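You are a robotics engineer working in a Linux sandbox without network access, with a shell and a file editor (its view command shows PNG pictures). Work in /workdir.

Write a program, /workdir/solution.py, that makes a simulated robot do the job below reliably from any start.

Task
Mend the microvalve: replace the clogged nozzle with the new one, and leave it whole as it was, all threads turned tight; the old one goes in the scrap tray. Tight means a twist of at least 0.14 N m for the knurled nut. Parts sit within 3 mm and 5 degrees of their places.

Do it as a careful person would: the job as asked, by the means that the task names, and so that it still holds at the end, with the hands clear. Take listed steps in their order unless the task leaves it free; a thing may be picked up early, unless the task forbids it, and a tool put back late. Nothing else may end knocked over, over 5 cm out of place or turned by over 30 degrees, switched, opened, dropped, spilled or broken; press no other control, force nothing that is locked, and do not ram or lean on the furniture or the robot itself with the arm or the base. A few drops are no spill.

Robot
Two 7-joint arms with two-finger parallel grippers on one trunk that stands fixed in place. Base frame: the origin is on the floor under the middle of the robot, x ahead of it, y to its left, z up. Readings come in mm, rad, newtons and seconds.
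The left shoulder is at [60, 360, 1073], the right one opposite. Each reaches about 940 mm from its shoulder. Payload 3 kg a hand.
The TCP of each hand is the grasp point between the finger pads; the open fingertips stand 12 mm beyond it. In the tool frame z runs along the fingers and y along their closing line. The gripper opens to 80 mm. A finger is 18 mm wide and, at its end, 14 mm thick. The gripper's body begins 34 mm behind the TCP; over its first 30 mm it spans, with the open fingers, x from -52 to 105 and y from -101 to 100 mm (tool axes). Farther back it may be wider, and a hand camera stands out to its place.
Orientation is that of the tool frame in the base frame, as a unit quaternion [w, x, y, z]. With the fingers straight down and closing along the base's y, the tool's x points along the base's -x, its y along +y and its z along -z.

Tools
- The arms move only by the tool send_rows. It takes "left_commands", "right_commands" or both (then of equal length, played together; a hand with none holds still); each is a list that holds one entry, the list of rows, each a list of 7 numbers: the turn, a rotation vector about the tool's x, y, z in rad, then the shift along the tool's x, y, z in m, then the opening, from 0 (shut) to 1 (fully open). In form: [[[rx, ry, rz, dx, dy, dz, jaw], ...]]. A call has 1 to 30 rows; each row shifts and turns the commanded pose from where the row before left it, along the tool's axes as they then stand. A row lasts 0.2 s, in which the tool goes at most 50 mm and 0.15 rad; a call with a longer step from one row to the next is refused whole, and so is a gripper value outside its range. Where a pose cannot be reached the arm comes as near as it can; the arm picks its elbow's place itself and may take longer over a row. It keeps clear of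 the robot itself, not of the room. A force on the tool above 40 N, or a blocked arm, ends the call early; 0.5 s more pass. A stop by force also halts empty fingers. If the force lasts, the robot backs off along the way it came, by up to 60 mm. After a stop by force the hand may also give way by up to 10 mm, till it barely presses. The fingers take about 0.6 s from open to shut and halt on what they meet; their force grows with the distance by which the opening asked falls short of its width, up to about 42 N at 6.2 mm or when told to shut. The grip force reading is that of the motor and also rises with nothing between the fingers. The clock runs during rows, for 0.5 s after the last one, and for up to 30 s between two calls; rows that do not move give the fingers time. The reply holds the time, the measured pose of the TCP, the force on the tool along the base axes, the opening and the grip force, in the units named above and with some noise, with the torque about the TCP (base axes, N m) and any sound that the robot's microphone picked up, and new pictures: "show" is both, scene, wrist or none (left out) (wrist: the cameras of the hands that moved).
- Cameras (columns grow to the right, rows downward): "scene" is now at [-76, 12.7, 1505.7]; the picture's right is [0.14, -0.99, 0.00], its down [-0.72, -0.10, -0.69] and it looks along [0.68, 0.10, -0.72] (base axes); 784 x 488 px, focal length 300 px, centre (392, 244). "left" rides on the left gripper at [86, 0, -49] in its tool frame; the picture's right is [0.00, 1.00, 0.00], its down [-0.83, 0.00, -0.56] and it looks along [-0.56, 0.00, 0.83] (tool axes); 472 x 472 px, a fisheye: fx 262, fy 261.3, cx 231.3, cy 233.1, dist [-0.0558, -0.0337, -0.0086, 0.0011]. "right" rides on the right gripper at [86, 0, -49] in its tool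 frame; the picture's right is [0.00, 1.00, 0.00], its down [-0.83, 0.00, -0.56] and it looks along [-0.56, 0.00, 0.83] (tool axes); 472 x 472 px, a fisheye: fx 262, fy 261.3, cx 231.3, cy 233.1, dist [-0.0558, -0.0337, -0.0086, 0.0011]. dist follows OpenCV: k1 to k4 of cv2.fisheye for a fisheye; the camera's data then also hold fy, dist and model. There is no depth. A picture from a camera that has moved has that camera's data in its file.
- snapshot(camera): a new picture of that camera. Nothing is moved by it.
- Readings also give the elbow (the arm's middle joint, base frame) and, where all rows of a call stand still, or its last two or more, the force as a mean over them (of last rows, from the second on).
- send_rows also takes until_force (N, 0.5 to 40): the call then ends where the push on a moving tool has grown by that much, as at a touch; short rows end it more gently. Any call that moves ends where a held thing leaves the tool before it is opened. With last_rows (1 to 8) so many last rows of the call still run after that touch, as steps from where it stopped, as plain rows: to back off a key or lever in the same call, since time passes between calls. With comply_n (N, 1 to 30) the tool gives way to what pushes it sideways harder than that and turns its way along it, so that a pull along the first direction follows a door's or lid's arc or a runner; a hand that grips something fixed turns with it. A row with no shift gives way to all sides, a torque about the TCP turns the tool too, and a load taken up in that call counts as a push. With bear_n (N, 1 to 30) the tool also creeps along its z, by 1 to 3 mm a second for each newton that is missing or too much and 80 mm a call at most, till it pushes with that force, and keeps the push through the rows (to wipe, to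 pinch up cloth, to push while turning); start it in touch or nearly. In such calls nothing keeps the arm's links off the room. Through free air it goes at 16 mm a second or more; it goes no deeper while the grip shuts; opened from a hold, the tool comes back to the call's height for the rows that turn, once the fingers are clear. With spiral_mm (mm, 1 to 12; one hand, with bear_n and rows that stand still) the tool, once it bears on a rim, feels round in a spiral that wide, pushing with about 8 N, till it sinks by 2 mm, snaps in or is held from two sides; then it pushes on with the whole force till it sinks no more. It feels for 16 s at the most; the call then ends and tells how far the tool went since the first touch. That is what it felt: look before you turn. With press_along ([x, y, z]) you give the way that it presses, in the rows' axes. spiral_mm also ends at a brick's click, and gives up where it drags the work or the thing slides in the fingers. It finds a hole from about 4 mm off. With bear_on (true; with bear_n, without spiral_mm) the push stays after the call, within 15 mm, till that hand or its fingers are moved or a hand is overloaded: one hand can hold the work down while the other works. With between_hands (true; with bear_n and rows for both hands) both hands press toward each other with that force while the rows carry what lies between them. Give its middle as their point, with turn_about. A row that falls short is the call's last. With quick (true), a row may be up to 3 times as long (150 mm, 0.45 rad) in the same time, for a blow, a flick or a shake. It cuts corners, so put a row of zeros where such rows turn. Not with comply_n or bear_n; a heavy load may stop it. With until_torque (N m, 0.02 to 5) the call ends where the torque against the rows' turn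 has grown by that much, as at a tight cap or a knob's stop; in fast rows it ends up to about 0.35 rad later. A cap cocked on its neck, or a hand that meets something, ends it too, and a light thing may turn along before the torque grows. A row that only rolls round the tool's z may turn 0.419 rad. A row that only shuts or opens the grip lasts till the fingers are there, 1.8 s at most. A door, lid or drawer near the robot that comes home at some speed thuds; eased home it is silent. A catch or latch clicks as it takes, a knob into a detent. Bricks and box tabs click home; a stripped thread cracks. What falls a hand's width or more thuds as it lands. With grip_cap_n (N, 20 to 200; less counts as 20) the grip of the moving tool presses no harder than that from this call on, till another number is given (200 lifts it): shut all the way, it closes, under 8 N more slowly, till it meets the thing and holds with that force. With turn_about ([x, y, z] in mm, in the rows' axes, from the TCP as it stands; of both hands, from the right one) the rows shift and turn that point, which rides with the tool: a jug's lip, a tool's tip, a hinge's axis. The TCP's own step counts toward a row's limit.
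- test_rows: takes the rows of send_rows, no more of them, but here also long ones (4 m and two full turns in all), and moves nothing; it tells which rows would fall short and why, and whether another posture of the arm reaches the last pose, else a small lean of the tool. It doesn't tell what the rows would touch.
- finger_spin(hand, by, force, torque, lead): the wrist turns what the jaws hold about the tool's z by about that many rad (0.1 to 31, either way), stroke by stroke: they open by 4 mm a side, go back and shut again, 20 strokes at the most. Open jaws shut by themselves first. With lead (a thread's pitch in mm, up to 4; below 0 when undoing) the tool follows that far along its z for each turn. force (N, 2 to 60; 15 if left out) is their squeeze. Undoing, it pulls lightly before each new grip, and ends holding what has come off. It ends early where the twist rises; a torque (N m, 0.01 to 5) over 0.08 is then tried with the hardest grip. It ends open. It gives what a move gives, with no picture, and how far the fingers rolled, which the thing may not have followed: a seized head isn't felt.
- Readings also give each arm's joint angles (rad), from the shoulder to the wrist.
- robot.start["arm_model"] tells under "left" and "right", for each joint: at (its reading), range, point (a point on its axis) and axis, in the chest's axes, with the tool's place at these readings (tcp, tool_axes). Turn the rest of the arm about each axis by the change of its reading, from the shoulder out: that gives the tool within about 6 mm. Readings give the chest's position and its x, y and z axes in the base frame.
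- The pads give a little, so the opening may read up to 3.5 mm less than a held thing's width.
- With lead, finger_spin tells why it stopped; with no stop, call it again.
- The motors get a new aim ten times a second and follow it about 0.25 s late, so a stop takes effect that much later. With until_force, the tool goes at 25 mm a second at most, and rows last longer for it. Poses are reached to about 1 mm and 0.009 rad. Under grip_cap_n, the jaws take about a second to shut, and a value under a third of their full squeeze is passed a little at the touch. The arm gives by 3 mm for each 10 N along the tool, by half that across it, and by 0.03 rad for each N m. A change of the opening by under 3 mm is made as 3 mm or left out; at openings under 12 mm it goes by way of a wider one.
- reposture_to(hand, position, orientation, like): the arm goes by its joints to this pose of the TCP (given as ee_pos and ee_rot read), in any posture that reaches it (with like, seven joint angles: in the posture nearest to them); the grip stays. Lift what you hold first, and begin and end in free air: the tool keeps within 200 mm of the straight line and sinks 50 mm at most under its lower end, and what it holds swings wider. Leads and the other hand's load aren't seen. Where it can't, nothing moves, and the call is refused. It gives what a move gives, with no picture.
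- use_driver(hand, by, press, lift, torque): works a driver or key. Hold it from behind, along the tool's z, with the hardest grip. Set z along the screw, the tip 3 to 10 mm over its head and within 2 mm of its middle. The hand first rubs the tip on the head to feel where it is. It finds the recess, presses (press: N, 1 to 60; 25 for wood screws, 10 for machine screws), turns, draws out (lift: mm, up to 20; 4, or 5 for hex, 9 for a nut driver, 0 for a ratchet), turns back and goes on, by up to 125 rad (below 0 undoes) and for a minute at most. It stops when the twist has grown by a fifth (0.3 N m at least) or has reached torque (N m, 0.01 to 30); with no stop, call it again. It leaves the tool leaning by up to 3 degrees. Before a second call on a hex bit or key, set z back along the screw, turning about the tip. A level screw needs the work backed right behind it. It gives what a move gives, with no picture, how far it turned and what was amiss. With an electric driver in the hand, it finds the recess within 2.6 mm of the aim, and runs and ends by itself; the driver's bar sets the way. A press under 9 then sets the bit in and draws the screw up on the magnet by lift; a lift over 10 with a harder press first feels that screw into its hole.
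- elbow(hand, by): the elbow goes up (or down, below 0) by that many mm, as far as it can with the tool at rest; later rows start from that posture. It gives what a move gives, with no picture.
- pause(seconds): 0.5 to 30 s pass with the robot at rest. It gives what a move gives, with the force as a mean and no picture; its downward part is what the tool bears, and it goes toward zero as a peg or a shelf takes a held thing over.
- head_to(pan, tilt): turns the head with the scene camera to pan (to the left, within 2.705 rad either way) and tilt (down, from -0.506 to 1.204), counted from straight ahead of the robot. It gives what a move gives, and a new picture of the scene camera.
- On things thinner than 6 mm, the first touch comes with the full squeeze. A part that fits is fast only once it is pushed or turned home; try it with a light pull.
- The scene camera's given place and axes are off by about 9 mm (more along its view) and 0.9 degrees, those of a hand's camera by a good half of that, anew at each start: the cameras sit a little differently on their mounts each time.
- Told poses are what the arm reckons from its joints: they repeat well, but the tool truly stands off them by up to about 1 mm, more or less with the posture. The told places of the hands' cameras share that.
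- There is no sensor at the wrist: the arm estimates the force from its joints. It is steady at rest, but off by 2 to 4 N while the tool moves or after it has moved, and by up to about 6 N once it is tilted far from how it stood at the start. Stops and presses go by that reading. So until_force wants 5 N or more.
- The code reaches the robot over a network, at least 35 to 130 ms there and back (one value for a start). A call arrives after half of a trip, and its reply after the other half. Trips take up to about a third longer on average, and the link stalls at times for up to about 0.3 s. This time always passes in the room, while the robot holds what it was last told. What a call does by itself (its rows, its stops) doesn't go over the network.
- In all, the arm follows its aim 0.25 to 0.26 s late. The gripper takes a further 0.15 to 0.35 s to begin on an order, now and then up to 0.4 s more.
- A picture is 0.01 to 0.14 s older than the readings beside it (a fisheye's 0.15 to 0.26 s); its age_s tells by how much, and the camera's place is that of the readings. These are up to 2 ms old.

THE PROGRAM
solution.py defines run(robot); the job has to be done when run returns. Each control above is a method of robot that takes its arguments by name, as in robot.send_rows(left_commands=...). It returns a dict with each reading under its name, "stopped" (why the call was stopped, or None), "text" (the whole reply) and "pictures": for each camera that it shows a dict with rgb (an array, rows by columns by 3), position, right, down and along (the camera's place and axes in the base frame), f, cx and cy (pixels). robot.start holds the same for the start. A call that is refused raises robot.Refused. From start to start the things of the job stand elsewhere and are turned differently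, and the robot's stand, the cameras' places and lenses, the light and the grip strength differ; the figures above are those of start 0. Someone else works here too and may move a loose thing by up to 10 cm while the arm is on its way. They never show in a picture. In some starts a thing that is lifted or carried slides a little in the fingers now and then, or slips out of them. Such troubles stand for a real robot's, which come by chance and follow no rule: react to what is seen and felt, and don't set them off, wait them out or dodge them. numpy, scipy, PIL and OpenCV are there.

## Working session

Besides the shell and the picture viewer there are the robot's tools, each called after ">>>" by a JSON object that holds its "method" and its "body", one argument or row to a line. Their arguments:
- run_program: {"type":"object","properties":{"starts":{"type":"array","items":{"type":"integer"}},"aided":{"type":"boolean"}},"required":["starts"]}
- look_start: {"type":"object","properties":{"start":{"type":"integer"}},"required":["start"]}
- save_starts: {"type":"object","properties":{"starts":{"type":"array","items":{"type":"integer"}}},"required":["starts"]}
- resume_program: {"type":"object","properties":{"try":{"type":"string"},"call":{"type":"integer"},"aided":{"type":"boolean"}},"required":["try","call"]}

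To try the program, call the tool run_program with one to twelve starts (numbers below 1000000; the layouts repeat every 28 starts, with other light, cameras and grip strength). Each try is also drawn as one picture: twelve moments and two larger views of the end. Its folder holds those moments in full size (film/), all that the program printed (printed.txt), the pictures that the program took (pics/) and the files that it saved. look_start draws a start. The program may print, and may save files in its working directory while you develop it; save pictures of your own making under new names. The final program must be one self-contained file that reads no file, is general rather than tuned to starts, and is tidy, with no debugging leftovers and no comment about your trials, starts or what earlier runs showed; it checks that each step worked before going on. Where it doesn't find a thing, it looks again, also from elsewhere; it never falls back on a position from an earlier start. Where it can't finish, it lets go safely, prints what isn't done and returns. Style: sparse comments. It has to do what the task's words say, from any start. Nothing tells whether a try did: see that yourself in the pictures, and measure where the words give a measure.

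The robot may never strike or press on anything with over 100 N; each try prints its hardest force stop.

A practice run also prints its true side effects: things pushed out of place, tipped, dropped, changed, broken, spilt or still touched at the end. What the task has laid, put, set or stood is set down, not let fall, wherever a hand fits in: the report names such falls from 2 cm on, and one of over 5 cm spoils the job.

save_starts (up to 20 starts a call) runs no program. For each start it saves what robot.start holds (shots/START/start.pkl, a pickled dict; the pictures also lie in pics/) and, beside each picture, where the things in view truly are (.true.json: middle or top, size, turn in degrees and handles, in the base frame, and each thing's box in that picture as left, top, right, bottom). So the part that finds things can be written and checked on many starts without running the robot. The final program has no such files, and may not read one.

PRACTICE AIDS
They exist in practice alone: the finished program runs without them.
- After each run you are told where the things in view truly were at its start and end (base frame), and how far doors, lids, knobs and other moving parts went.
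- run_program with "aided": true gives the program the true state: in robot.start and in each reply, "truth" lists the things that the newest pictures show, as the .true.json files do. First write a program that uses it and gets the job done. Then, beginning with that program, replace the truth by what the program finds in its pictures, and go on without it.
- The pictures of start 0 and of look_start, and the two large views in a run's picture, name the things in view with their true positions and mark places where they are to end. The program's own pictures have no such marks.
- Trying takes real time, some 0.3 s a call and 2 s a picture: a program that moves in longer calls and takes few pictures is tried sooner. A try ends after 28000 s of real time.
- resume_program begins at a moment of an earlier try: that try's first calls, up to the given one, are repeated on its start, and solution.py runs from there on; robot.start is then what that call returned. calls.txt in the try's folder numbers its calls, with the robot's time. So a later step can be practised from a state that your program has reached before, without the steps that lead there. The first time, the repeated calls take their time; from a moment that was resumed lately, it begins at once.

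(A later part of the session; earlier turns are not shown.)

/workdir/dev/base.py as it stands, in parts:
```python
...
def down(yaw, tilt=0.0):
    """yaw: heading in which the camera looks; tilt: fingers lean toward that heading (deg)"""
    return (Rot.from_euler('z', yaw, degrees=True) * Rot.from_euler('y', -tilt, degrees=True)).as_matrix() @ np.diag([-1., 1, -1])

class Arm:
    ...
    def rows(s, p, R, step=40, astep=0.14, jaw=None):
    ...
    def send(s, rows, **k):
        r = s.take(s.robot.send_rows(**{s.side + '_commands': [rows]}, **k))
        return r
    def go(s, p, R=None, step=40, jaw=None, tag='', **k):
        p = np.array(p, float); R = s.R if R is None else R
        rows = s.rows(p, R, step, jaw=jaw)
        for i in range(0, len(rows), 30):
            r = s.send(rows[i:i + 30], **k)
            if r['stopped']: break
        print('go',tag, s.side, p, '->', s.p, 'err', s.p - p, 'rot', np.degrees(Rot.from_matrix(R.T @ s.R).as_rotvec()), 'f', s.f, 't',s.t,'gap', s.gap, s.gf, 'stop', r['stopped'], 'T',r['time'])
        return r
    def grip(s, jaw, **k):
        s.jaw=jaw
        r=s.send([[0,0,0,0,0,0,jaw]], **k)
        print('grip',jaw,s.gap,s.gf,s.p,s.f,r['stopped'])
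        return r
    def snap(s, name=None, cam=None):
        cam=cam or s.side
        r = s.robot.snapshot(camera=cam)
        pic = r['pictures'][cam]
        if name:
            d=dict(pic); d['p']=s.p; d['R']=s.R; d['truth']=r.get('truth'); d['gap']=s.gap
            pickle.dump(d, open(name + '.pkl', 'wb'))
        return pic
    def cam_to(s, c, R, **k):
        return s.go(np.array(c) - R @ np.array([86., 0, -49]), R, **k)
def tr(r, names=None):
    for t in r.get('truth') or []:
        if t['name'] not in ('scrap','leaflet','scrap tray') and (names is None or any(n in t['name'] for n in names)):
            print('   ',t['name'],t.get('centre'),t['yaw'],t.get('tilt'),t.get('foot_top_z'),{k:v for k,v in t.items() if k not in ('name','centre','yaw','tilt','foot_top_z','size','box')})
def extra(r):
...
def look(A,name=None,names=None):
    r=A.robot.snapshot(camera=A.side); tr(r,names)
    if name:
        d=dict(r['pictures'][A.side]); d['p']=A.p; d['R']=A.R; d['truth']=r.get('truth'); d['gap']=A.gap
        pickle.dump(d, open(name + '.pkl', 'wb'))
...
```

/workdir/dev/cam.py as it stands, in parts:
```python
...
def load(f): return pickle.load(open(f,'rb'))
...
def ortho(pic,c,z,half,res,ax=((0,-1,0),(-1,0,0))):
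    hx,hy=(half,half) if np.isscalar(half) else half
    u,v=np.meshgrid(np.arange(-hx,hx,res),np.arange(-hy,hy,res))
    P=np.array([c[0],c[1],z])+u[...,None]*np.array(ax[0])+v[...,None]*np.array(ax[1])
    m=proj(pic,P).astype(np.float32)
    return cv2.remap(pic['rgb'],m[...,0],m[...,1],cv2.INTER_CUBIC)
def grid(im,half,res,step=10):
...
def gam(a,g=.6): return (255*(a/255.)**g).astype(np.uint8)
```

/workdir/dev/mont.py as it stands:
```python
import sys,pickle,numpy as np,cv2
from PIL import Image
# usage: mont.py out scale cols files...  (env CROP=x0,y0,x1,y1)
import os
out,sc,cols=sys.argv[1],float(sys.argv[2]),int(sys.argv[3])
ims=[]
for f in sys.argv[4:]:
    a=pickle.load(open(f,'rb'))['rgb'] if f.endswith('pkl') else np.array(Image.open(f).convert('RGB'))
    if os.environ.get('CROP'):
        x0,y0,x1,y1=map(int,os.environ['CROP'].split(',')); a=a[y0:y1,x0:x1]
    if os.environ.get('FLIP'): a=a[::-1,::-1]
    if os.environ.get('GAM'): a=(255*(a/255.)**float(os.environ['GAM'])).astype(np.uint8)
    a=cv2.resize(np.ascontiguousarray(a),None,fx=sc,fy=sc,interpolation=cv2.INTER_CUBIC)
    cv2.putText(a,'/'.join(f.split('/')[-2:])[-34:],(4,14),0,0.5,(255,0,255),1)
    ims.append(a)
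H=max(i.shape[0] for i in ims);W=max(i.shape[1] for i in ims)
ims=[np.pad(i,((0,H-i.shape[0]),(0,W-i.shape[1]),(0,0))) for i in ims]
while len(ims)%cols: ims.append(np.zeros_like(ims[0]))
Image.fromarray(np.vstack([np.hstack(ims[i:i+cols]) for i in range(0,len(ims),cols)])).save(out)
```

```bash
cd /workdir; cat $(ls -d runs/*|tail -1)/printed.txt | sed -e 's/err \[.*\] f \[/f [/' | cut -c1-250
```

```text
{'stopped': None, 'text': 'every row is in reach', 'every row is in reach': '', 'truth': [{'name': 'nozzle', 'centre': [645.0, 29.0, 734.0], 'size': [17.0, 20.0, 29.0], 'yaw': -106.0, 'tilt': 0, 'foot_top_z': [720.0, 749.0]}, {'name': 'heater plate',
{'stopped': None, 'text': 'every row is in reach', 'every row is in reach': '', 'truth': [{'name': 'nozzle', 'centre': [645.0, 29.0, 734.0], 'size': [17.0, 20.0, 29.0], 'yaw': -106.0, 'tilt': 0, 'foot_top_z': [720.0, 749.0]}, {'name': 'heater plate',
go  right [523.  10. 850.] -> [522.9   9.9 850.2] f [0.7 0.  0.9] t [-0.19 -0.09  0.27] gap 28.1 0.1 stop None T 27.0
go  right [523.  10. 820.] -> [522.7   9.9 820.1] f [ 0.1 -0.5  0.4] t [-0.21  0.08  0.16] gap 28.1 0.0 stop None T 28.5
s3 [522.7  10.2 822.2] yaw 39.8 gap 26.6 0.0 f [ 0.  -0.6 -0.5] t [-0.28  0.05  0.09]  T 46.0 
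    knurled nut [523.0, 70.0, 812.0] -90.0 0 [805.0, 819.0] {}
    knurled nut [523.0, 10.0, 813.0] -59.0 0 [806.0, 820.0] {}
s7 [522.9  10.3 823.2] yaw 40.1 gap 26.3 0.2 f [ 0.3  0.  -0.2] t [-0.3   0.03  0.05]  T 63.3 
    knurled nut [523.0, 70.0, 812.0] -90.0 0 [805.0, 819.0] {}
    knurled nut [523.0, 10.0, 814.0] -18.0 0 [807.0, 821.0] {}
s11 [522.2   9.4 825.7] yaw 40.1 gap 25.9 0.1 f [-0.5 -0.2  1.1] t [-0.24 -0.07  0.19]  T 80.5 
    knurled nut [523.0, 70.0, 812.0] -90.0 0 [805.0, 819.0] {}
    knurled nut [523.0, 10.0, 815.0] 24.0 0 [808.0, 822.0] {}
s15 [522.4   9.8 827.6] yaw 39.8 gap 26.6 0.0 f [ 0.5 -0.8 -0.4] t [ 0.01 -0.05  0.26]  T 98.2 
    knurled nut [523.0, 70.0, 812.0] -90.0 0 [805.0, 819.0] {}
    knurled nut [523.0, 10.0, 816.0] 64.0 0 [809.0, 823.0] {}
s19 [522.6   9.6 829.5] yaw 39.9 gap 26.6 0.1 f [-0.7 -0.1 -0.2] t [-0.19  0.12  0.04]  T 115.9 
    knurled nut [523.0, 70.0, 812.0] -90.0 0 [805.0, 819.0] {}
    knurled nut [523.0, 10.0, 817.0] 104.0 0 [810.0, 824.0] {}
s21 [522.6  10.1 831.4] yaw 39.8 gap 26.3 0.1 f [-1.2  0.6 -0.1] t [-0.45 -0.1   0.29]  T 124.9 
    knurled nut [523.0, 70.0, 812.0] -90.0 0 [805.0, 819.0] {}
    knurled nut [523.0, 10.0, 818.0] -55.0 0 [811.0, 825.0] {}
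s22 [522.3   9.4 831.3] yaw 39.7 gap 25.9 0.0 f [ 0.6 -0.2  0.8] t [-0.17  0.23  0.01]  T 129.1 
    knurled nut [523.0, 70.0, 812.0] -90.0 0 [805.0, 819.0] {}
    knurled nut [523.0, 10.0, 818.0] 45.0 0 [811.0, 825.0] {}
s23 [522.1  10.1 831.6] yaw 39.8 gap 26.6 0.1 f [ 0.3 -0.2  0.7] t [0.05 0.08 0.32]  T 133.8 
    knurled nut [523.0, 70.0, 812.0] -90.0 0 [805.0, 819.0] {}
    knurled nut [523.0, 10.0, 818.0] 142.0 0 [811.0, 825.0] {}
go  right [523.  10. 826.] -> [523.4  10.  826.1] f [1.3 0.3 0.2] t [-0.31  0.15  0.27] gap 26.6 0.0 stop None T 136.0
grip 0 20.5 46.8 [522.9   9.8 825.9] [-1.7  0.3  0.2] None
    knurled nut [523.0, 70.0, 812.0] -90.0 0 [805.0, 819.0] {}
    knurled nut [523.0, 10.0, 818.0] 141.0 0 [811.0, 825.0] {}
go  right [523.  10. 845.] -> [523.6   9.6 845.3] f [-0.3 -0.2  0.1] t [-0.02  0.05  0.07] gap 20.5 47.3 stop None T 139.4
    knurled nut [523.0, 70.0, 812.0] -90.0 0 [805.0, 819.0] {}
    knurled nut [524.0, 10.0, 837.0] 141.0 0 [830.0, 844.0] {}
go  right [523.  10. 860.] -> [522.6  10.  859.6] f [-0.9 -1.  -0.2] t [-0.08  0.04  0.52] gap 20.5 46.8 stop None T 140.4
go  right [470. 180. 860.] -> [469.8 180.  859.1] f [-0.4 -0.4 -0.4] t [-0.18 -0.16  0.  ] gap 20.5 47.1 stop None T 142.2
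go  right [470. 180. 755.] -> [471.2 180.4 756. ] f [-0.1  0.5  1. ] t [-0.13  0.06  0.25] gap 20.5 47.2 stop None T 143.4
go  right [470. 180. 735.] -> [469.8 179.6 741.2] f [ 0.1 -1.4  1. ] t [0.09 0.2  0.29] gap 20.5 46.8 stop stopped in row 10 (right hand): the force on the tool changed by as much as was asked; the commanded pose now lies on the row's line, as far al
    knurled nut [523.0, 70.0, 812.0] -90.0 0 [805.0, 819.0] {}
    knurled nut [471.0, 180.0, 733.0] 141.0 0 [726.0, 740.0] {}
grip 0.4 32.4 0.1 [470.2 179.7 741.2] [ 1.4 -1.4  1.2] None
    knurled nut [523.0, 70.0, 812.0] -90.0 0 [805.0, 819.0] {}
    knurled nut [471.0, 180.0, 733.0] 141.0 0 [726.0, 740.0] {}
go  right [470. 180. 870.] -> [470.  179.6 869.8] f [ 0.4 -0.5 -0.3] t [-0.17  0.17  0.08] gap 32.4 0.1 stop None T 149.1
go  right [523.  70. 850.] -> [522.3  70.3 851.2] f [ 0.3 -0.8  0. ] t [-0.09 -0.02  0.18] gap 28.4 0.1 stop None T 151.1
go  right [523.  70. 820.] -> [522.8  69.2 819.4] f [-1.  -0.3 -0.1] t [-0.14 -0.16  0.15] gap 28.4 0.1 stop None T 152.5
s3 [523.1  69.9 822. ] yaw 40.0 gap 26.6 0.1 f [-0.7  0.6 -0.1] t [-0.34 -0.14  0.12]  T 170.3 
    knurled nut [523.0, 70.0, 813.0] -57.0 0 [806.0, 820.0] {}
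    knurled nut [471.0, 180.0, 733.0] 141.0 0 [726.0, 740.0] {}
s7 [523.5  69.9 823.3] yaw 39.8 gap 26.3 0.0 f [-0.7 -0.6  0.1] t [-0.05 -0.1   0.36]  T 187.8 
    knurled nut [523.0, 70.0, 814.0] -15.0 0 [807.0, 821.0] {}
    knurled nut [471.0, 180.0, 733.0] 141.0 0 [726.0, 740.0] {}
s11 [523.6  70.1 825.2] yaw 39.7 gap 26.3 0.1 f [-0.6  0.5 -0.5] t [-0.28  0.11  0.13]  T 205.1 
    knurled nut [523.0, 70.0, 815.0] 23.0 0 [808.0, 822.0] {}
    knurled nut [471.0, 180.0, 733.0] 141.0 0 [726.0, 740.0] {}
s15 [523.2  70.  827.8] yaw 40.0 gap 26.6 0.1 f [1.  2.  0.1] t [-0.2   0.28  0.26]  T 222.8 
    knurled nut [523.0, 70.0, 816.0] 65.0 0 [809.0, 823.0] {}
    knurled nut [471.0, 180.0, 733.0] 141.0 0 [726.0, 740.0] {}
s19 [523.2  70.2 829.5] yaw 39.7 gap 26.6 0.2 f [-0.7  0.5 -1.9] t [-0.28 -0.02  0.38]  T 240.3 
    knurled nut [523.0, 70.0, 817.0] 102.0 0 [810.0, 824.0] {}
    knurled nut [471.0, 180.0, 733.0] 141.0 0 [726.0, 740.0] {}
s21 [523.1  70.3 831. ] yaw 40.1 gap 26.3 0.0 f [ 0.6 -0.7  1.1] t [-0.16  0.24  0.21]  T 249.1 
    knurled nut [523.0, 70.0, 818.0] -56.0 0 [811.0, 825.0] {}
    knurled nut [471.0, 180.0, 733.0] 141.0 0 [726.0, 740.0] {}
s22 [523.   70.4 830.9] yaw 40.0 gap 25.9 0.1 f [-0.1 -0.3 -0.5] t [-0.09 -0.07  0.08]  T 253.7 
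    knurled nut [523.0, 70.0, 818.0] 44.0 0 [811.0, 825.0] {}
    knurled nut [471.0, 180.0, 733.0] 141.0 0 [726.0, 740.0] {}
s23 [523.6  70.5 832.1] yaw 39.9 gap 26.6 0.2 f [-0.4  0.1  0.2] t [-0.22 -0.12  0.15]  T 258.3 
    knurled nut [523.0, 70.0, 818.0] 143.0 0 [811.0, 825.0] {}
    knurled nut [471.0, 180.0, 733.0] 141.0 0 [726.0, 740.0] {}
go  right [523.  70. 826.] -> [522.4  69.9 825.3] f [-0.5 -1.2  0.1] t [-0.02 -0.03  0.28] gap 26.6 0.0 stop None T 260.6
grip 0 20.5 46.8 [522.5  69.8 825.4] [-0.6 -1.3  0.4] None
    knurled nut [523.0, 70.0, 818.0] 143.0 0 [811.0, 825.0] {}
    knurled nut [471.0, 180.0, 733.0] 141.0 0 [726.0, 740.0] {}
go  right [523.  70. 845.] -> [523.9  69.2 845.1] f [-1.3 -1.2 -0.3] t [-0.16  0.14  0.15] gap 20.5 46.8 stop None T 263.8
    knurled nut [525.0, 69.0, 837.0] 143.0 0 [830.0, 844.0] {}
    knurled nut [471.0, 180.0, 733.0] 141.0 0 [726.0, 740.0] {}
go  right [523.  70. 860.] -> [522.2  70.1 859.7] f [-0.5 -0.7 -0.3] t [-0.01 -0.12  0.26] gap 20.5 47.6 stop None T 264.8
go  right [470. 260. 860.] -> [470.5 260.2 860.1] f [ 0.6 -1.5 -1.6] t [0.07 0.   0.24] gap 20.5 46.7 stop None T 266.4
go  right [470. 260. 755.] -> [469.5 260.3 755.7] f [ 1.5 -0.1 -0.5] t [-0.16  0.04  0.26] gap 20.5 47.1 stop None T 267.7
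go  right [470. 260. 735.] -> [470.  260.6 740.4] f [ 0.4 -0.7 -0.1] t [0.17 0.12 0.2 ] gap 20.5 47.4 stop stopped in row 10 (right hand): the force on the tool changed by as much as was asked; the commanded pose now lies on the row's line, as far al
    knurled nut [471.0, 261.0, 733.0] 143.0 0 [726.0, 740.0] {}
    knurled nut [471.0, 180.0, 733.0] 141.0 0 [726.0, 740.0] {}
grip 0.4 31.3 0.1 [469.6 260.5 740.5] [2.5 0.1 0.5] None
    knurled nut [470.0, 261.0, 733.0] 143.0 0 [726.0, 740.0] {}
    knurled nut [471.0, 180.0, 733.0] 141.0 0 [726.0, 740.0] {}
go  right [470. 260. 870.] -> [470.8 259.  870.2] f [-0.8 -0.3 -1.6] t [-0.08 -0.01  0.1 ] gap 31.7 0.0 stop None T 273.4
go  right [523.  40. 850.] -> [522.7  40.1 849.5] f [-0.7  1.3 -0.9] t [-0.32 -0.09  0.25] gap 79.6 0.0 stop None T 275.2
go  right [523.  40. 835.] -> [522.8  40.8 835.7] f [-0.2  0.5  0. ] t [-0.01  0.13  0.28] gap 79.6 0.0 stop None T 276.1
    nozzle [645.0, 29.0, 734.0] -106.0 0 [720.0, 749.0] {}
    heater plate [523.0, 40.0, 800.0] -90.0 0 [796.0, 805.0] {}
    nozzle hood [561.0, 220.0, 750.0] -90.0 0 [726.0, 774.0] {}
    knurled nut [470.0, 261.0, 733.0] 143.0 0 [726.0, 740.0] {}
    knurled nut [471.0, 180.0, 733.0] 141.0 0 [726.0, 740.0] {}
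    clogged nozzle [523.0, 40.0, 800.0] -90.0 0 [786.0, 815.0] {}
go  right [523.  40. 835.] -> [523.   39.5 834.1] f [ 0.   0.5 -0.9] t [-0.06 -0.05  0.17] gap 79.6 0.2 stop None T 279.3
    nozzle [645.0, 29.0, 734.0] -106.0 0 [720.0, 749.0] {}
    heater plate [523.0, 40.0, 800.0] -90.0 0 [796.0, 805.0] {}
    nozzle hood [561.0, 220.0, 750.0] -90.0 0 [726.0, 774.0] {}
    knurled nut [470.0, 261.0, 733.0] 143.0 0 [726.0, 740.0] {}
    knurled nut [471.0, 180.0, 733.0] 141.0 0 [726.0, 740.0] {}
    clogged nozzle [523.0, 40.0, 800.0] -90.0 0 [786.0, 815.0] {}
go  right [523.  40. 850.] -> [523.6  39.6 849.5] f [-0.5 -0.7 -0.1] t [-0.14  0.15  0.24] gap 39.6 0.1 stop None T 282.4
go  right [523.  40. 804.] -> [522.6  40.2 803.8] f [0.  0.5 0.1] t [-0.2   0.15  0.21] gap 39.6 0.0 stop None T 284.1
grip 0 23.8 47.0 [522.5  40.1 803.8] [0.1 0.3 0.1] None
    heater plate [523.0, 40.0, 801.0] -90.0 0 [796.0, 805.0] {}
go  right [523.  40. 835.] -> [521.9  40.4 834.3] f [-0.4  0.1 -1.7] t [-0.03  0.02  0.15] gap 23.8 47.4 stop None T 289.3
    heater plate [523.0, 40.0, 831.0] -90.0 0 [827.0, 836.0] {}
    clogged nozzle [523.0, 40.0, 800.0] -90.0 0 [786.0, 815.0] {}
go  right [523.  40. 850.] -> [523.3  39.5 849.7] f [-0.1  0.2 -1. ] t [-0.18 -0.13  0.25] gap 23.8 47.2 stop None T 290.3
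go  right [497. 220. 850.] -> [497.3 219.3 850.6] f [0.5 0.5 0.1] t [-0.06  0.09 -0.08] gap 23.8 47.0 stop None T 291.9
go  right [497. 220. 755.] -> [496.3 221.1 755.1] f [0.1 0.  0.4] t [-0.28  0.13  0.13] gap 23.8 47.4 stop None T 293.2
go  right [497. 220. 735.] -> [496.3 220.3 741.7] f [-0.8 -0.3  0.2] t [-0.08 -0.01  0.41] gap 23.8 46.7 stop stopped in row 10 (right hand): the force on the tool changed by as much as was asked; the commanded pose now lies on the row's line, as far
    heater plate [497.0, 220.0, 739.0] -90.0 0 [734.0, 743.0] {}
grip 0.5 39.6 0.0 [496.3 220.3 741.6] [-0.6 -0.5  0.5] None
go  right [497. 220. 860.] -> [497.2 219.4 860.8] f [-0.9 -1.  -0.6] t [-0.19  0.    0.19] gap 39.6 0.0 stop None T 298.7
go  right [523.  40. 860.] -> [522.4  40.2 859.4] f [-1.1  0.5 -0.2] t [-0.27 -0.05  0.21] gap 79.6 0.0 stop None T 300.4
go  right [523.  40. 830.] -> [523.4  39.9 830.6] f [-1.1 -0.7  0.7] t [-0.17 -0.25  0.32] gap 79.6 0.0 stop None T 301.2
    nozzle [645.0, 29.0, 734.0] -106.0 0 [720.0, 749.0] {}
    heater plate [497.0, 220.0, 738.0] -90.0 0 [734.0, 743.0] {}
    nozzle hood [561.0, 220.0, 750.0] -90.0 0 [726.0, 774.0] {}
    knurled nut [470.0, 261.0, 733.0] 143.0 0 [726.0, 740.0] {}
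    knurled nut [471.0, 180.0, 733.0] 141.0 0 [726.0, 740.0] {}
    clogged nozzle [523.0, 40.0, 800.0] -90.0 0 [786.0, 815.0] {}
go  right [523.  40. 830.] -> [523.9  39.6 829.3] f [-0.8 -1.2 -0.1] t [ 0.05 -0.17  0.38] gap 79.6 0.1 stop None T 304.4
    nozzle [645.0, 29.0, 734.0] -106.0 0 [720.0, 749.0] {}
    heater plate [497.0, 220.0, 738.0] -90.0 0 [734.0, 743.0] {}
    nozzle hood [561.0, 220.0, 750.0] -90.0 0 [726.0, 774.0] {}
    knurled nut [470.0, 261.0, 733.0] 143.0 0 [726.0, 740.0] {}
    knurled nut [471.0, 180.0, 733.0] 141.0 0 [726.0, 740.0] {}
    clogged nozzle [523.0, 40.0, 800.0] -90.0 0 [786.0, 815.0] {}
go  right [523.  40. 840.] -> [522.   40.6 839.7] f [-1.2 -1.3  0.5] t [-0.1  -0.1   0.19] gap 79.6 0.0 stop None T 306.3
go  right [530.  40. 832.] -> [529.6  39.5 832. ] f [-1.1 -1.6  0. ] t [0.09 0.08 0.13] gap 79.6 0.1 stop None T 307.2
    nozzle [645.0, 29.0, 734.0] -106.0 0 [720.0, 749.0] {}
    heater plate [497.0, 220.0, 738.0] -90.0 0 [734.0, 743.0] {}
    nozzle hood [561.0, 220.0, 750.0] -90.0 0 [726.0, 774.0] {}
    knurled nut [470.0, 261.0, 733.0] 143.0 0 [726.0, 740.0] {}
    knurled nut [471.0, 180.0, 733.0] 141.0 0 [726.0, 740.0] {}
    clogged nozzle [523.0, 40.0, 800.0] -90.0 0 [786.0, 815.0] {}
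go  right [523.  40. 850.] -> [523.   40.4 850.6] f [ 0.1 -0.6 -1.7] t [-0.2   0.1   0.21] gap 28.1 0.1 stop None T 309.1
go  right [523.  40. 800.] -> [523.3  40.2 807.1] f [-5.8 -7.2 17. ] t [0.38 0.2  0.5 ] gap 27.7 0.0 stop None T 312.0
grip 0 10.8 46.7 [526.   42.4 814.7] [ 0.3  1.3 13.7] stopped in row 1 (right hand): the force on the tool passed its limit at 40 N (the readings are from after the stop); the commanded pose is now the measured one
    clogged nozzle [525.0, 41.0, 807.0] -136.0 1 [793.0, 822.0] {}
go  right [523.  40. 815.] -> [523.9  40.3 808.3] f [ 7.7  5.7 -0.4] t [-0.09  0.08  0.2 ] gap 10.8 46.7 stop None T 314.7
   TEXT ["right joints allow a turn about the tool's z of: [2.443, -4.538]", 'stops so far: 1, the hardest at 40 N'] {'stopped': None, "right joints allow a turn about the tool's z of": [2.443, -4.538], 'stops so far': '1, the hardest at 40 N'}
    clogged nozzle [523.0, 39.0, 801.0] -136.0 2 [786.0, 816.0] {}
```

```bash
cd /workdir/runs/010_start24; GAM=0.7 CROP=106,200,356,420 FLIP=1 python3 ../../dev/mont.py ../../a.png 2 3 n10b.pkl a0.pkl a1.pkl b1.pkl b2.pkl c0.pkl c1.pkl c2.pkl n10d.pkl; tail -45 calls.txt | tr '\n' ';' | sed 's/send_rows/r/g; s/snapshot/S/g'
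```

```text
103 260.6 s r;104 261.6 s r;105 261.8 s S;106 263.8 s r;107 263.9 s S;108 264.8 s r;109 266.4 s r;110 267.7 s r;111 270.4 s r;112 270.6 s S;113 271.8 s r;114 272.0 s S;115 273.4 s r;116 275.2 s r;117 276.1 s r;118 276.2 s S;119 279.3 s r;120 279.4 s S;121 282.4 s r;122 284.1 s r;123 285.3 s r;124 285.4 s S;125 289.3 s r;126 289.5 s S;127 290.3 s r;128 291.9 s r;129 293.2 s r;130 295.9 s r;131 296.1 s S;132 297.3 s r;133 298.7 s r;134 300.4 s r;135 301.2 s r;136 301.3 s S;137 304.4 s r;138 304.5 s S;139 306.3 s r;140 307.2 s r;141 307.3 s S;142 309.1 s r;143 312.0 s r;144 313.1 s r;145 313.2 s S;146 314.7 s r;147 314.8 s S;
```

View /workdir/a.png

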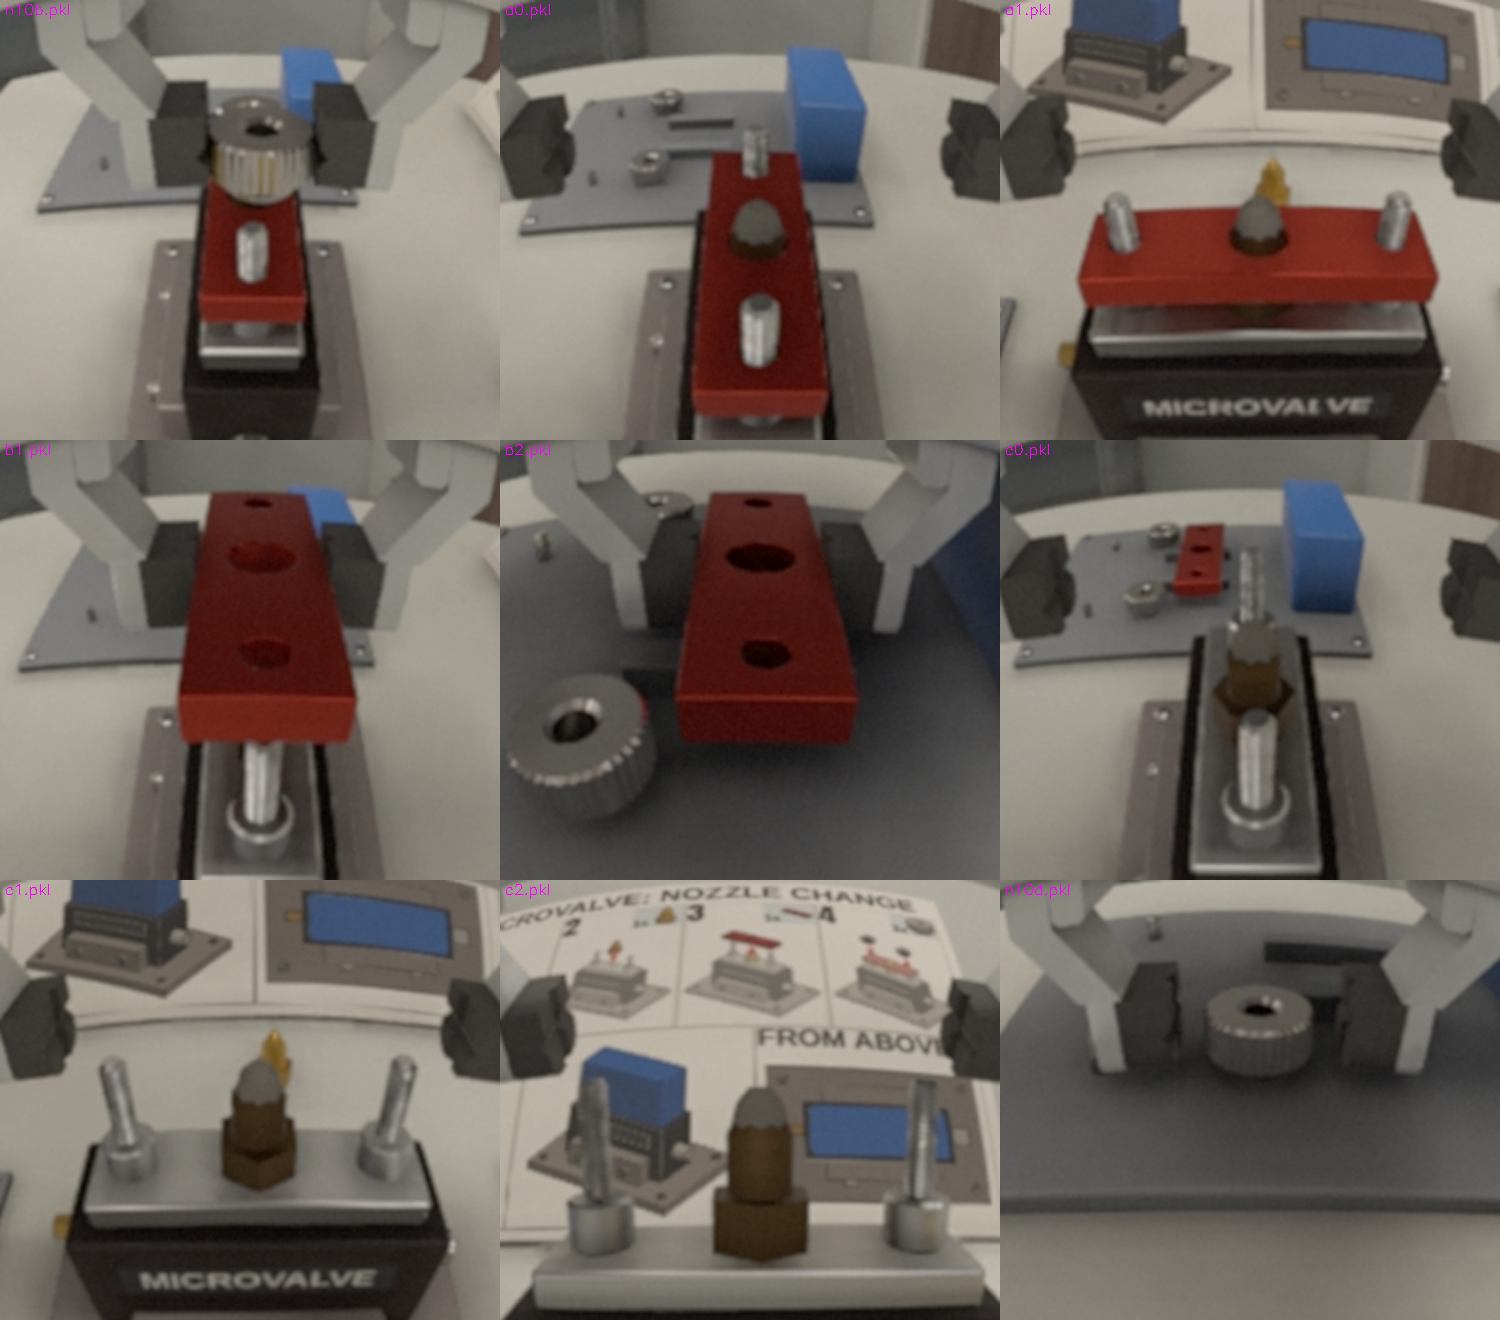

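```bash
cd /workdir; python3 - <<'E'
s=open('dev/base.py').read()
s=s.replace("""print('go',tag, s.side, p, '->', s.p, 'err', s.p - p, 'rot', np.degrees(Rot.from_matrix(R.T @ s.R).as_rotvec()), 'f', s.f, 't',s.t,'gap', s.gap, s.gf, 'stop', r['stopped'], 'T',r['time'])""","""if r['stopped'] or tag or np.linalg.norm(s.p-p)>2.5 or r.get('heard'): print('go',tag, p, '->', s.p, 'f', s.f,'gap', s.gap, (r['stopped'] or '')[:75], r.get('heard',''))""")
s=s.replace("print('grip',jaw,s.gap,s.gf,s.p,s.f,r['stopped'])","print('grip',jaw,s.gap,s.gf,s.p,s.f,(r['stopped'] or '')[:60], r.get('heard',''))")
s=s.replace("t.get('foot_top_z'),{k:v for k,v in t.items() if k not in ('name','centre','yaw','tilt','foot_top_z','size','box')})","t.get('foot_top_z'))")
s=s.replace("any(n in t['name'] for n in names)","any(t['name'].startswith(n) or n=='nut' and n in t['name'] for n in names if n!='new') or 'new' in names and t['name']=='nozzle'")
open('dev/base.py','w').write(s)
E
cat dev/base.py > solution.py; cat >> solution.py <<'E'

def run(robot):
    A=Arm(robot,'right'); L=Arm(robot,'left')
    A.go([523,40,850],down(60),jaw=.3)
    A.go([523,40,800],step=5,until_force=8); A.grip(0); look(A,'d0',['clog'])
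    A.go([523,40,820],step=1,until_force=25,tag='lift'); look(A,'d1',['clog'])
    A.go([523,40,900])
    A.go([480,40,950],down(0))
    L.cam_to([480,150,950],down(-90,56)); look(L,'f0',[])
    A.go([480,40,950],down(90)); look(L,'f1',[])
    L.go([400,550,1100],down(0))
    A.go([392,-115,800],down(60)); A.go([392,-115,730],step=3,until_force=5); A.grip(.4); look(A,'t0',['clog'])
    A.go([392,-115,880]); 
    A.go([480,40,950],down(0),jaw=.5)
    L.cam_to([480,150,950],down(-90,56)); look(L,'f2',[])
    A.go([480,40,950],down(90)); look(L,'f3',[])
    L.go([400,550,1100],down(0))
    A.go([523,40,860],down(0),jaw=1)
    A.go([523,40,830],down(0)); look(A,'e0',[])
    A.go([523,40,840],down(0,35)); A.go([530,40,828],down(0,35)); look(A,'e1',[])
    A.go([523,40,870],down(0)); A.go([645,29,870],jaw=.4)
    for i,h in enumerate((44+12,44+24,44-28)):
        A.go([645,29,780],down(h)); A.go([645,29,734.5],step=8,until_force=8); look(A,f'g{i}',['new']); A.grip(0);  look(A,None,['new'])
        A.grip(.4); look(A,None,['new'])
E
```

```text
(no output)
```

>>> {"method": "resume_program", "body": {
  "try": "runs/010_start24",
  "call": 141,
  "aided": true
}}

```text
start 24: the program ran to its end; ended at 383 s after 53 calls; force stops 4, the hardest at 51 N; side effects: none; picture: runs/011_start24/film.png
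truly, at the start (base frame, mm): nozzle middle [645.0, 29.0, 734.0], turned -106.0 degrees; nozzle hood middle [523.0, 40.0, 802.0], turned -90.0 degrees; scrap top [392.0, -115.0, 724.0], turned -29.0 degrees; scrap tray middle [392.0, -115.0, 731.0], turned -29.0 degrees; leaflet middle [798.0, 88.0, 853.0], turned -90.0 degrees
truly, at the end (base frame, mm): nozzle middle [642.0, 28.0, 734.0], turned -73.0 degrees; heater plate middle [497.0, 219.0, 738.0], turned -90.0 degrees; nozzle hood middle [561.0, 220.0, 750.0], turned -90.0 degrees; knurled nut middle [470.0, 261.0, 733.0], turned 143.0 degrees; knurled nut middle [471.0, 180.0, 733.0], turned 141.0 degrees; clogged nozzle middle [394.0, -117.0, 738.0], turned -90.0 degrees; scrap top [392.0, -115.0, 724.0], turned -29.0 degrees; leaflet middle [798.0, 88.0, 853.0], turned -89.0 degrees; scrap tray middle [392.0, -115.0, 731.0], turned -29.0 degrees
 40.6 799.9] [ 0.3 -1.2 -0.2]  
    clogged nozzle [523.0, 40.0, 801.0] -90.0 0 [786.0, 815.0]
go lift [523.  40. 820.] -> [523.1  39.6 820.7] f [ 0.5 -0.6 -0.9] gap 16.2  
    clogged nozzle [523.0, 39.0, 821.0] -90.0 0 [807.0, 836.0]
go  [480.    61.29 993.9 ] -> [ 481.6   97.8 1003.2] f [0.4 1.5 0.8] gap 79.9 stopped in row 13 (right hand): the force on the tool passed its limit at 5 
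go  [480.  40. 950.] -> [496.   21.4 939.1] f [ 0.  -0.1  0. ] gap 16.2 stopped in row 8 (left hand): the force on the tool passed its limit at 49  
go  [ 400.  550. 1100.] -> [ 388.4  537.1 1101.1] f [ 0.9 -0.7  1.6] gap 79.9  
go  [ 392. -115.  730.] -> [ 393.7 -116.4  739.3] f [ 0.2  0.6 -0.8] gap 16.2 stopped in row 23 (right hand): the force on the tool changed by as much as 
grip 0.4 32.0 0.0 [ 393.7 -116.4  739.3] [ 0.4  0.7 -1.3]  
    clogged nozzle [394.0, -117.0, 738.0] -90.0 0 [724.0, 753.0]
go  [480.    61.29 993.9 ] -> [ 478.   104.3 1001.9] f [ 0.8 -1.2  0.2] gap 79.9 stopped in row 13 (right hand): the force on the tool passed its limit at 4 
go  [480.  40. 950.] -> [494.3  23.5 940.4] f [-0.7  0.   0.6] gap 40.3 stopped in row 8 (right hand): the force on the tool passed its limit at 51 
go  [ 400.  550. 1100.] -> [ 391.6  539.  1099.4] f [-0.2  0.6  1.9] gap 79.9  
go  [523.  40. 860.] -> [524.6  42.6 859.9] f [ 0.5 -0.1  1.3] gap 79.9  
go  [645.   29.  734.5] -> [645.1  29.1 739.7] f [-0.1  1.9 -0.6] gap 32.4 stopped in row 6 (right hand): the force on the tool changed by as much as  
    nozzle [645.0, 29.0, 734.0] -106.0 0 [720.0, 749.0]
grip 0 15.8 47.0 [645.1  29.1 739.6] [ 0.   1.6 -0.9]  
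    nozzle [645.0, 27.0, 735.0] -93.0 0 [720.0, 749.0]
grip 0.4 32.0 0.1 [644.6  28.8 739.8] [ 0.4  2.1 -0.8]  
    nozzle [644.0, 27.0, 734.0] -93.0 0 [720.0, 749.0]
go  [645.   29.  734.5] -> [645.8  29.9 752.5] f [-0.2 -0.7 -1.2] gap 32.0 stopped in row 5 (right hand): the force on the tool changed by as much as  
    nozzle [644.0, 27.0, 734.0] -93.0 0 [720.0, 749.0]
grip 0 10.1 46.8 [645.8  29.9 752.5] [-0.5 -0.7 -1.1]  
    nozzle [645.0, 27.0, 735.0] -93.0 4 [720.0, 750.0]
grip 0.4 32.0 0.1 [645.8  29.9 752.6] [-0.4 -0.6 -1.2]  
    nozzle [644.0, 28.0, 734.0] -93.0 0 [720.0, 749.0]
    nozzle [644.0, 28.0, 734.0] -93.0 0 [720.0, 749.0]
grip 0 16.2 46.6 [645.   29.2 734.4] [ 0.7  0.5 -0.2]  
    nozzle [642.0, 28.0, 735.0] -73.0 0 [720.0, 749.0]
grip 0.4 32.4 0.0 [645.   29.2 734.4] [ 0.5  0.5 -0.2]  
    nozzle [642.0, 28.0, 734.0] -73.0 0 [720.0, 749.0]
```

```bash
cd /workdir/runs/011_start24; GAM=0.7 CROP=106,150,356,420 FLIP=1 python3 ../../dev/mont.py ../../a.png 2 3 d1.pkl e0.pkl e1.pkl g2.pkl f0.pkl f2.pkl; tail -22 calls.txt | tr '\n' ';' | sed 's/send_rows/r/g; s/snapshot/S/g'
```

```text
173 362.0 s r;174 364.1 s r;175 366.7 s r;176 366.8 s S;177 368.1 s r;178 368.2 s S;179 369.5 s r;180 369.6 s S;181 370.7 s r;182 372.8 s r;183 373.0 s S;184 374.2 s r;185 374.3 s S;186 375.6 s r;187 375.7 s S;188 377.7 s r;189 380.2 s r;190 380.3 s S;191 381.6 s r;192 381.7 s S;193 382.9 s r;194 383.1 s S;
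```

View /workdir/a.png

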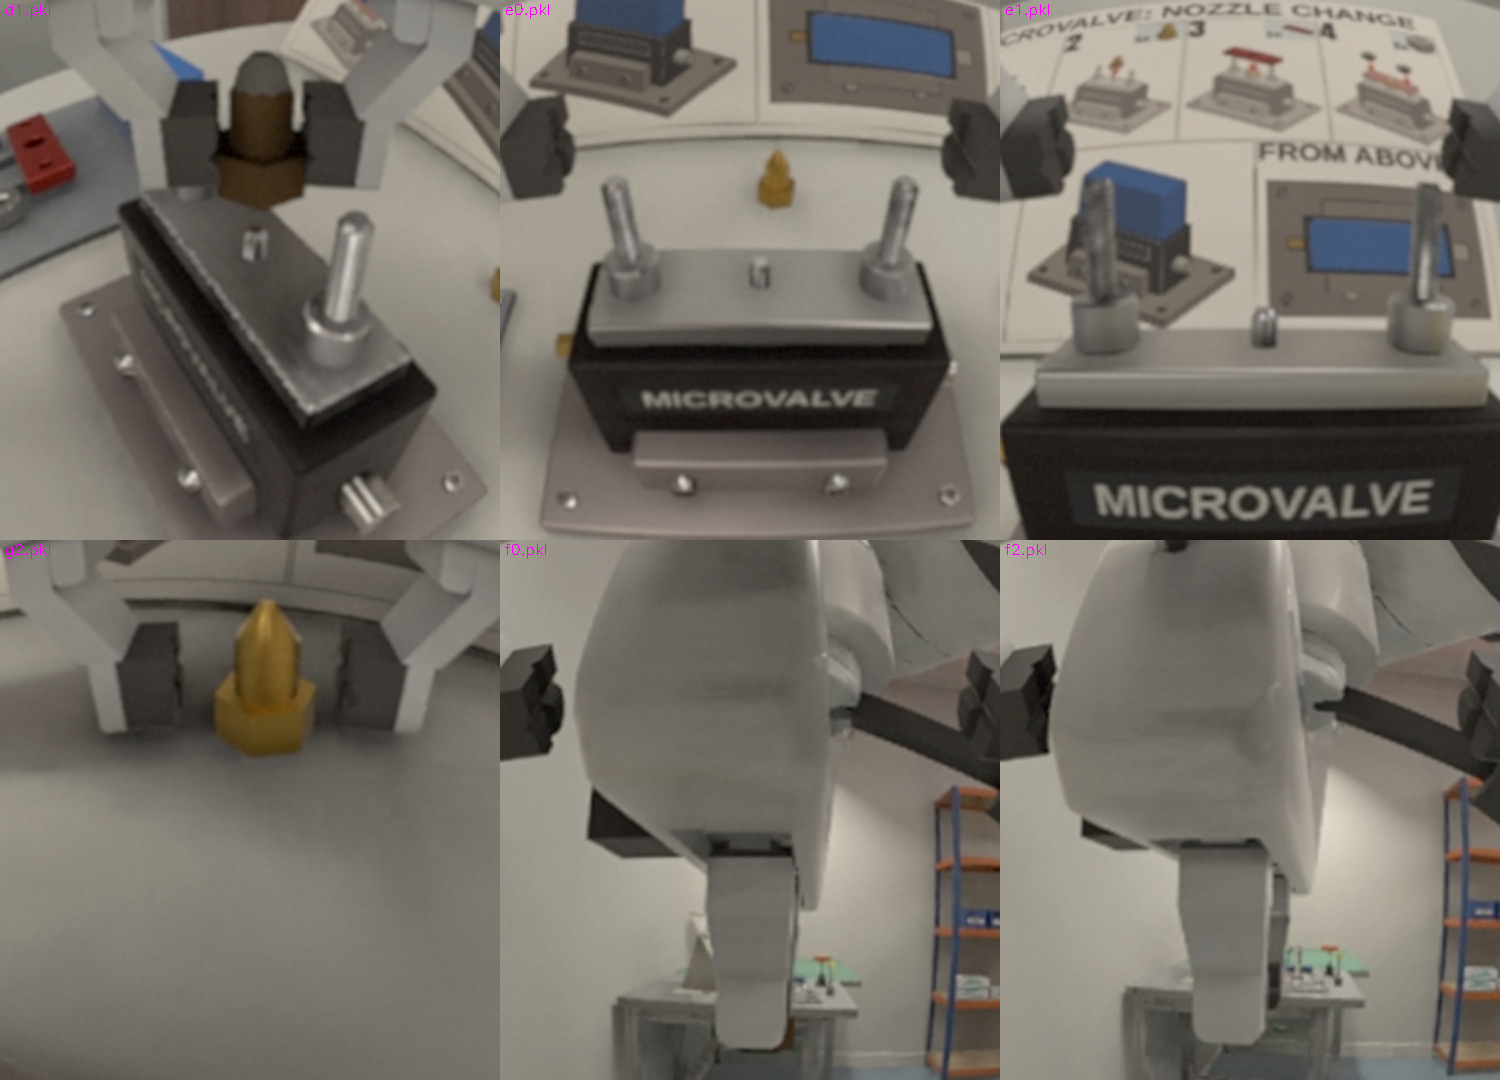

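```bash
cd /workdir; cat dev/base.py > solution.py; cat >> solution.py <<'E'

def run(robot):
    A=Arm(robot,'right'); L=Arm(robot,'left')
    A.go([523,40,900],down(0),jaw=0.3)
    A.go([480,-20,950],down(0))
    L.cam_to([480,280,1010],down(-90,56))
    for h in (0,45,90,180):
        A.go([480,-20,950],down(h)); look(L,f'f{h}',[])
        pickle.dump((A.p,A.R),open(f'A{h}.pkl','wb'))
    A.go([480,-20,950],down(90))
    L.go([400,550,1100],down(0))
    A.go([480,-20,950],down(0))
    R=down(0); S=np.array([523,70,0.])
    def probe(x,y,h,S):
        R=down(h)
        p=S-R@np.array([x,y,0.]); p[2]=850; A.go(p,R)
        p[2]=795; A.go(p,R)
        p[2]=752; rows=A.rows(p,R,3); r=A.send(rows,until_force=7)
        print('probe',x,y,'tool z %.1f'%(A.p[2]-817), bool(r['stopped']))
        p[2]=850; A.go(p,R)
    for x in (-36,-42,-48,-54): probe(x,-75,180,np.array([523,70,0.]))
    for x in (-30,-38,-46,-54): probe(x,0,90,np.array([523,70,0.]))
    for x in (45,55,65,75,85,95,102,108): probe(x,0,90,np.array([523,10,0.]))
E
```

```text
(no output)
```

```bash
cd /workdir; cat runs/011_start24/calls.txt | sed -n 160,174p | tr '\n' ';'
```

```text
160 343.3 s send_rows;161 346.6 s send_rows;162 346.7 s snapshot;163 348.8 s send_rows;164 348.9 s snapshot;165 352.9 s send_rows;166 354.6 s send_rows;167 355.4 s send_rows;168 355.6 s snapshot;169 357.2 s send_rows;170 358.0 s send_rows;171 358.2 s snapshot;172 359.8 s send_rows;173 362.0 s send_rows;174 364.1 s send_rows;
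```

```bash
cd /workdir; python3 - <<'E'
s=open('solution.py').read()
s=s.replace("for x in (-30,-38,-46,-54): probe(x,0,90,np.array([523,70,0.]))","A.go([500,40,860],down(90)); A.go([500,40,860],down(0))\n    for x in (-33,-39,-46,-54): probe(x,0,0,np.array([523,70,0.]))")
s=s.replace("probe(x,0,90,np.array([523,10,0.]))","probe(x,0,0,np.array([523,70,0.]))")
s=s.replace("    for x in (-36,-42,-48,-54): probe(x,-75,180","    A.go([523,40,900],down(90))\n    for x in (-34,-40,-48): probe(x,-75,180")
open('solution.py','w').write(s)
E
```

```text
(no output)
```

>>> {"method": "resume_program", "body": {
  "try": "runs/011_start24",
  "call": 172,
  "aided": true
}}

```text
start 24: the program ran to its end; ended at 488 s after 77 calls; force stops 4, the hardest at 62 N; side effects: none; picture: runs/012_start24/film.png
truly, at the start (base frame, mm): nozzle middle [645.0, 29.0, 734.0], turned -106.0 degrees; nozzle hood middle [523.0, 40.0, 802.0], turned -90.0 degrees; scrap top [392.0, -115.0, 724.0], turned -29.0 degrees; scrap tray middle [392.0, -115.0, 731.0], turned -29.0 degrees; leaflet middle [798.0, 88.0, 853.0], turned -90.0 degrees
truly, at the end (base frame, mm): nozzle middle [645.0, 29.0, 734.0], turned -106.0 degrees; heater plate middle [497.0, 219.0, 738.0], turned -90.0 degrees; nozzle hood middle [561.0, 220.0, 750.0], turned -90.0 degrees; knurled nut middle [470.0, 261.0, 733.0], turned 143.0 degrees; knurled nut middle [471.0, 180.0, 733.0], turned 141.0 degrees; clogged nozzle middle [393.0, -115.0, 738.0], turned -90.0 degrees; scrap top [392.0, -115.0, 724.0], turned -29.0 degrees; leaflet middle [798.0, 88.0, 853.0], turned -90.0 degrees; scrap tray middle [392.0, -115.0, 731.0], turned -29.0 degrees
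probe -34 -75 tool z -44.8 True
probe -40 -75 tool z -44.6 True
probe -48 -75 tool z -44.4 True
probe -33 0 tool z -44.7 True
probe -39 0 tool z -44.7 True
probe -46 0 tool z -44.5 True
probe -54 0 tool z -45.0 True
probe 45 0 tool z -64.9 False
probe 55 0 tool z -65.7 False
probe 65 0 tool z -66.1 False
probe 75 0 tool z -60.8 True
probe 85 0 tool z -53.7 True
probe 95 0 tool z -49.4 True
probe 102 0 tool z -59.0 True
probe 108 0 tool z -65.4 False
```

```bash
cd /workdir; cat > t.py <<'E'
import sys; sys.path.insert(0,'dev')
from cam import *
D='runs/012_start24/'
o=[]
for h in (0,90,180):
    pic=load(D+f'f{h}.pkl'); p,R=load(D+f'A{h}.pkl')
    o.append(grid(gam(ortho(pic,(p[0],p[1]),p[2]+100,(150,150),.55,ax=((-1,0,0),(0,0,-1))),.7),(150,150),.55))
Image.fromarray(np.hstack(o)).save('a.png')
E
python3 t.py
```

```text
(no output)
```

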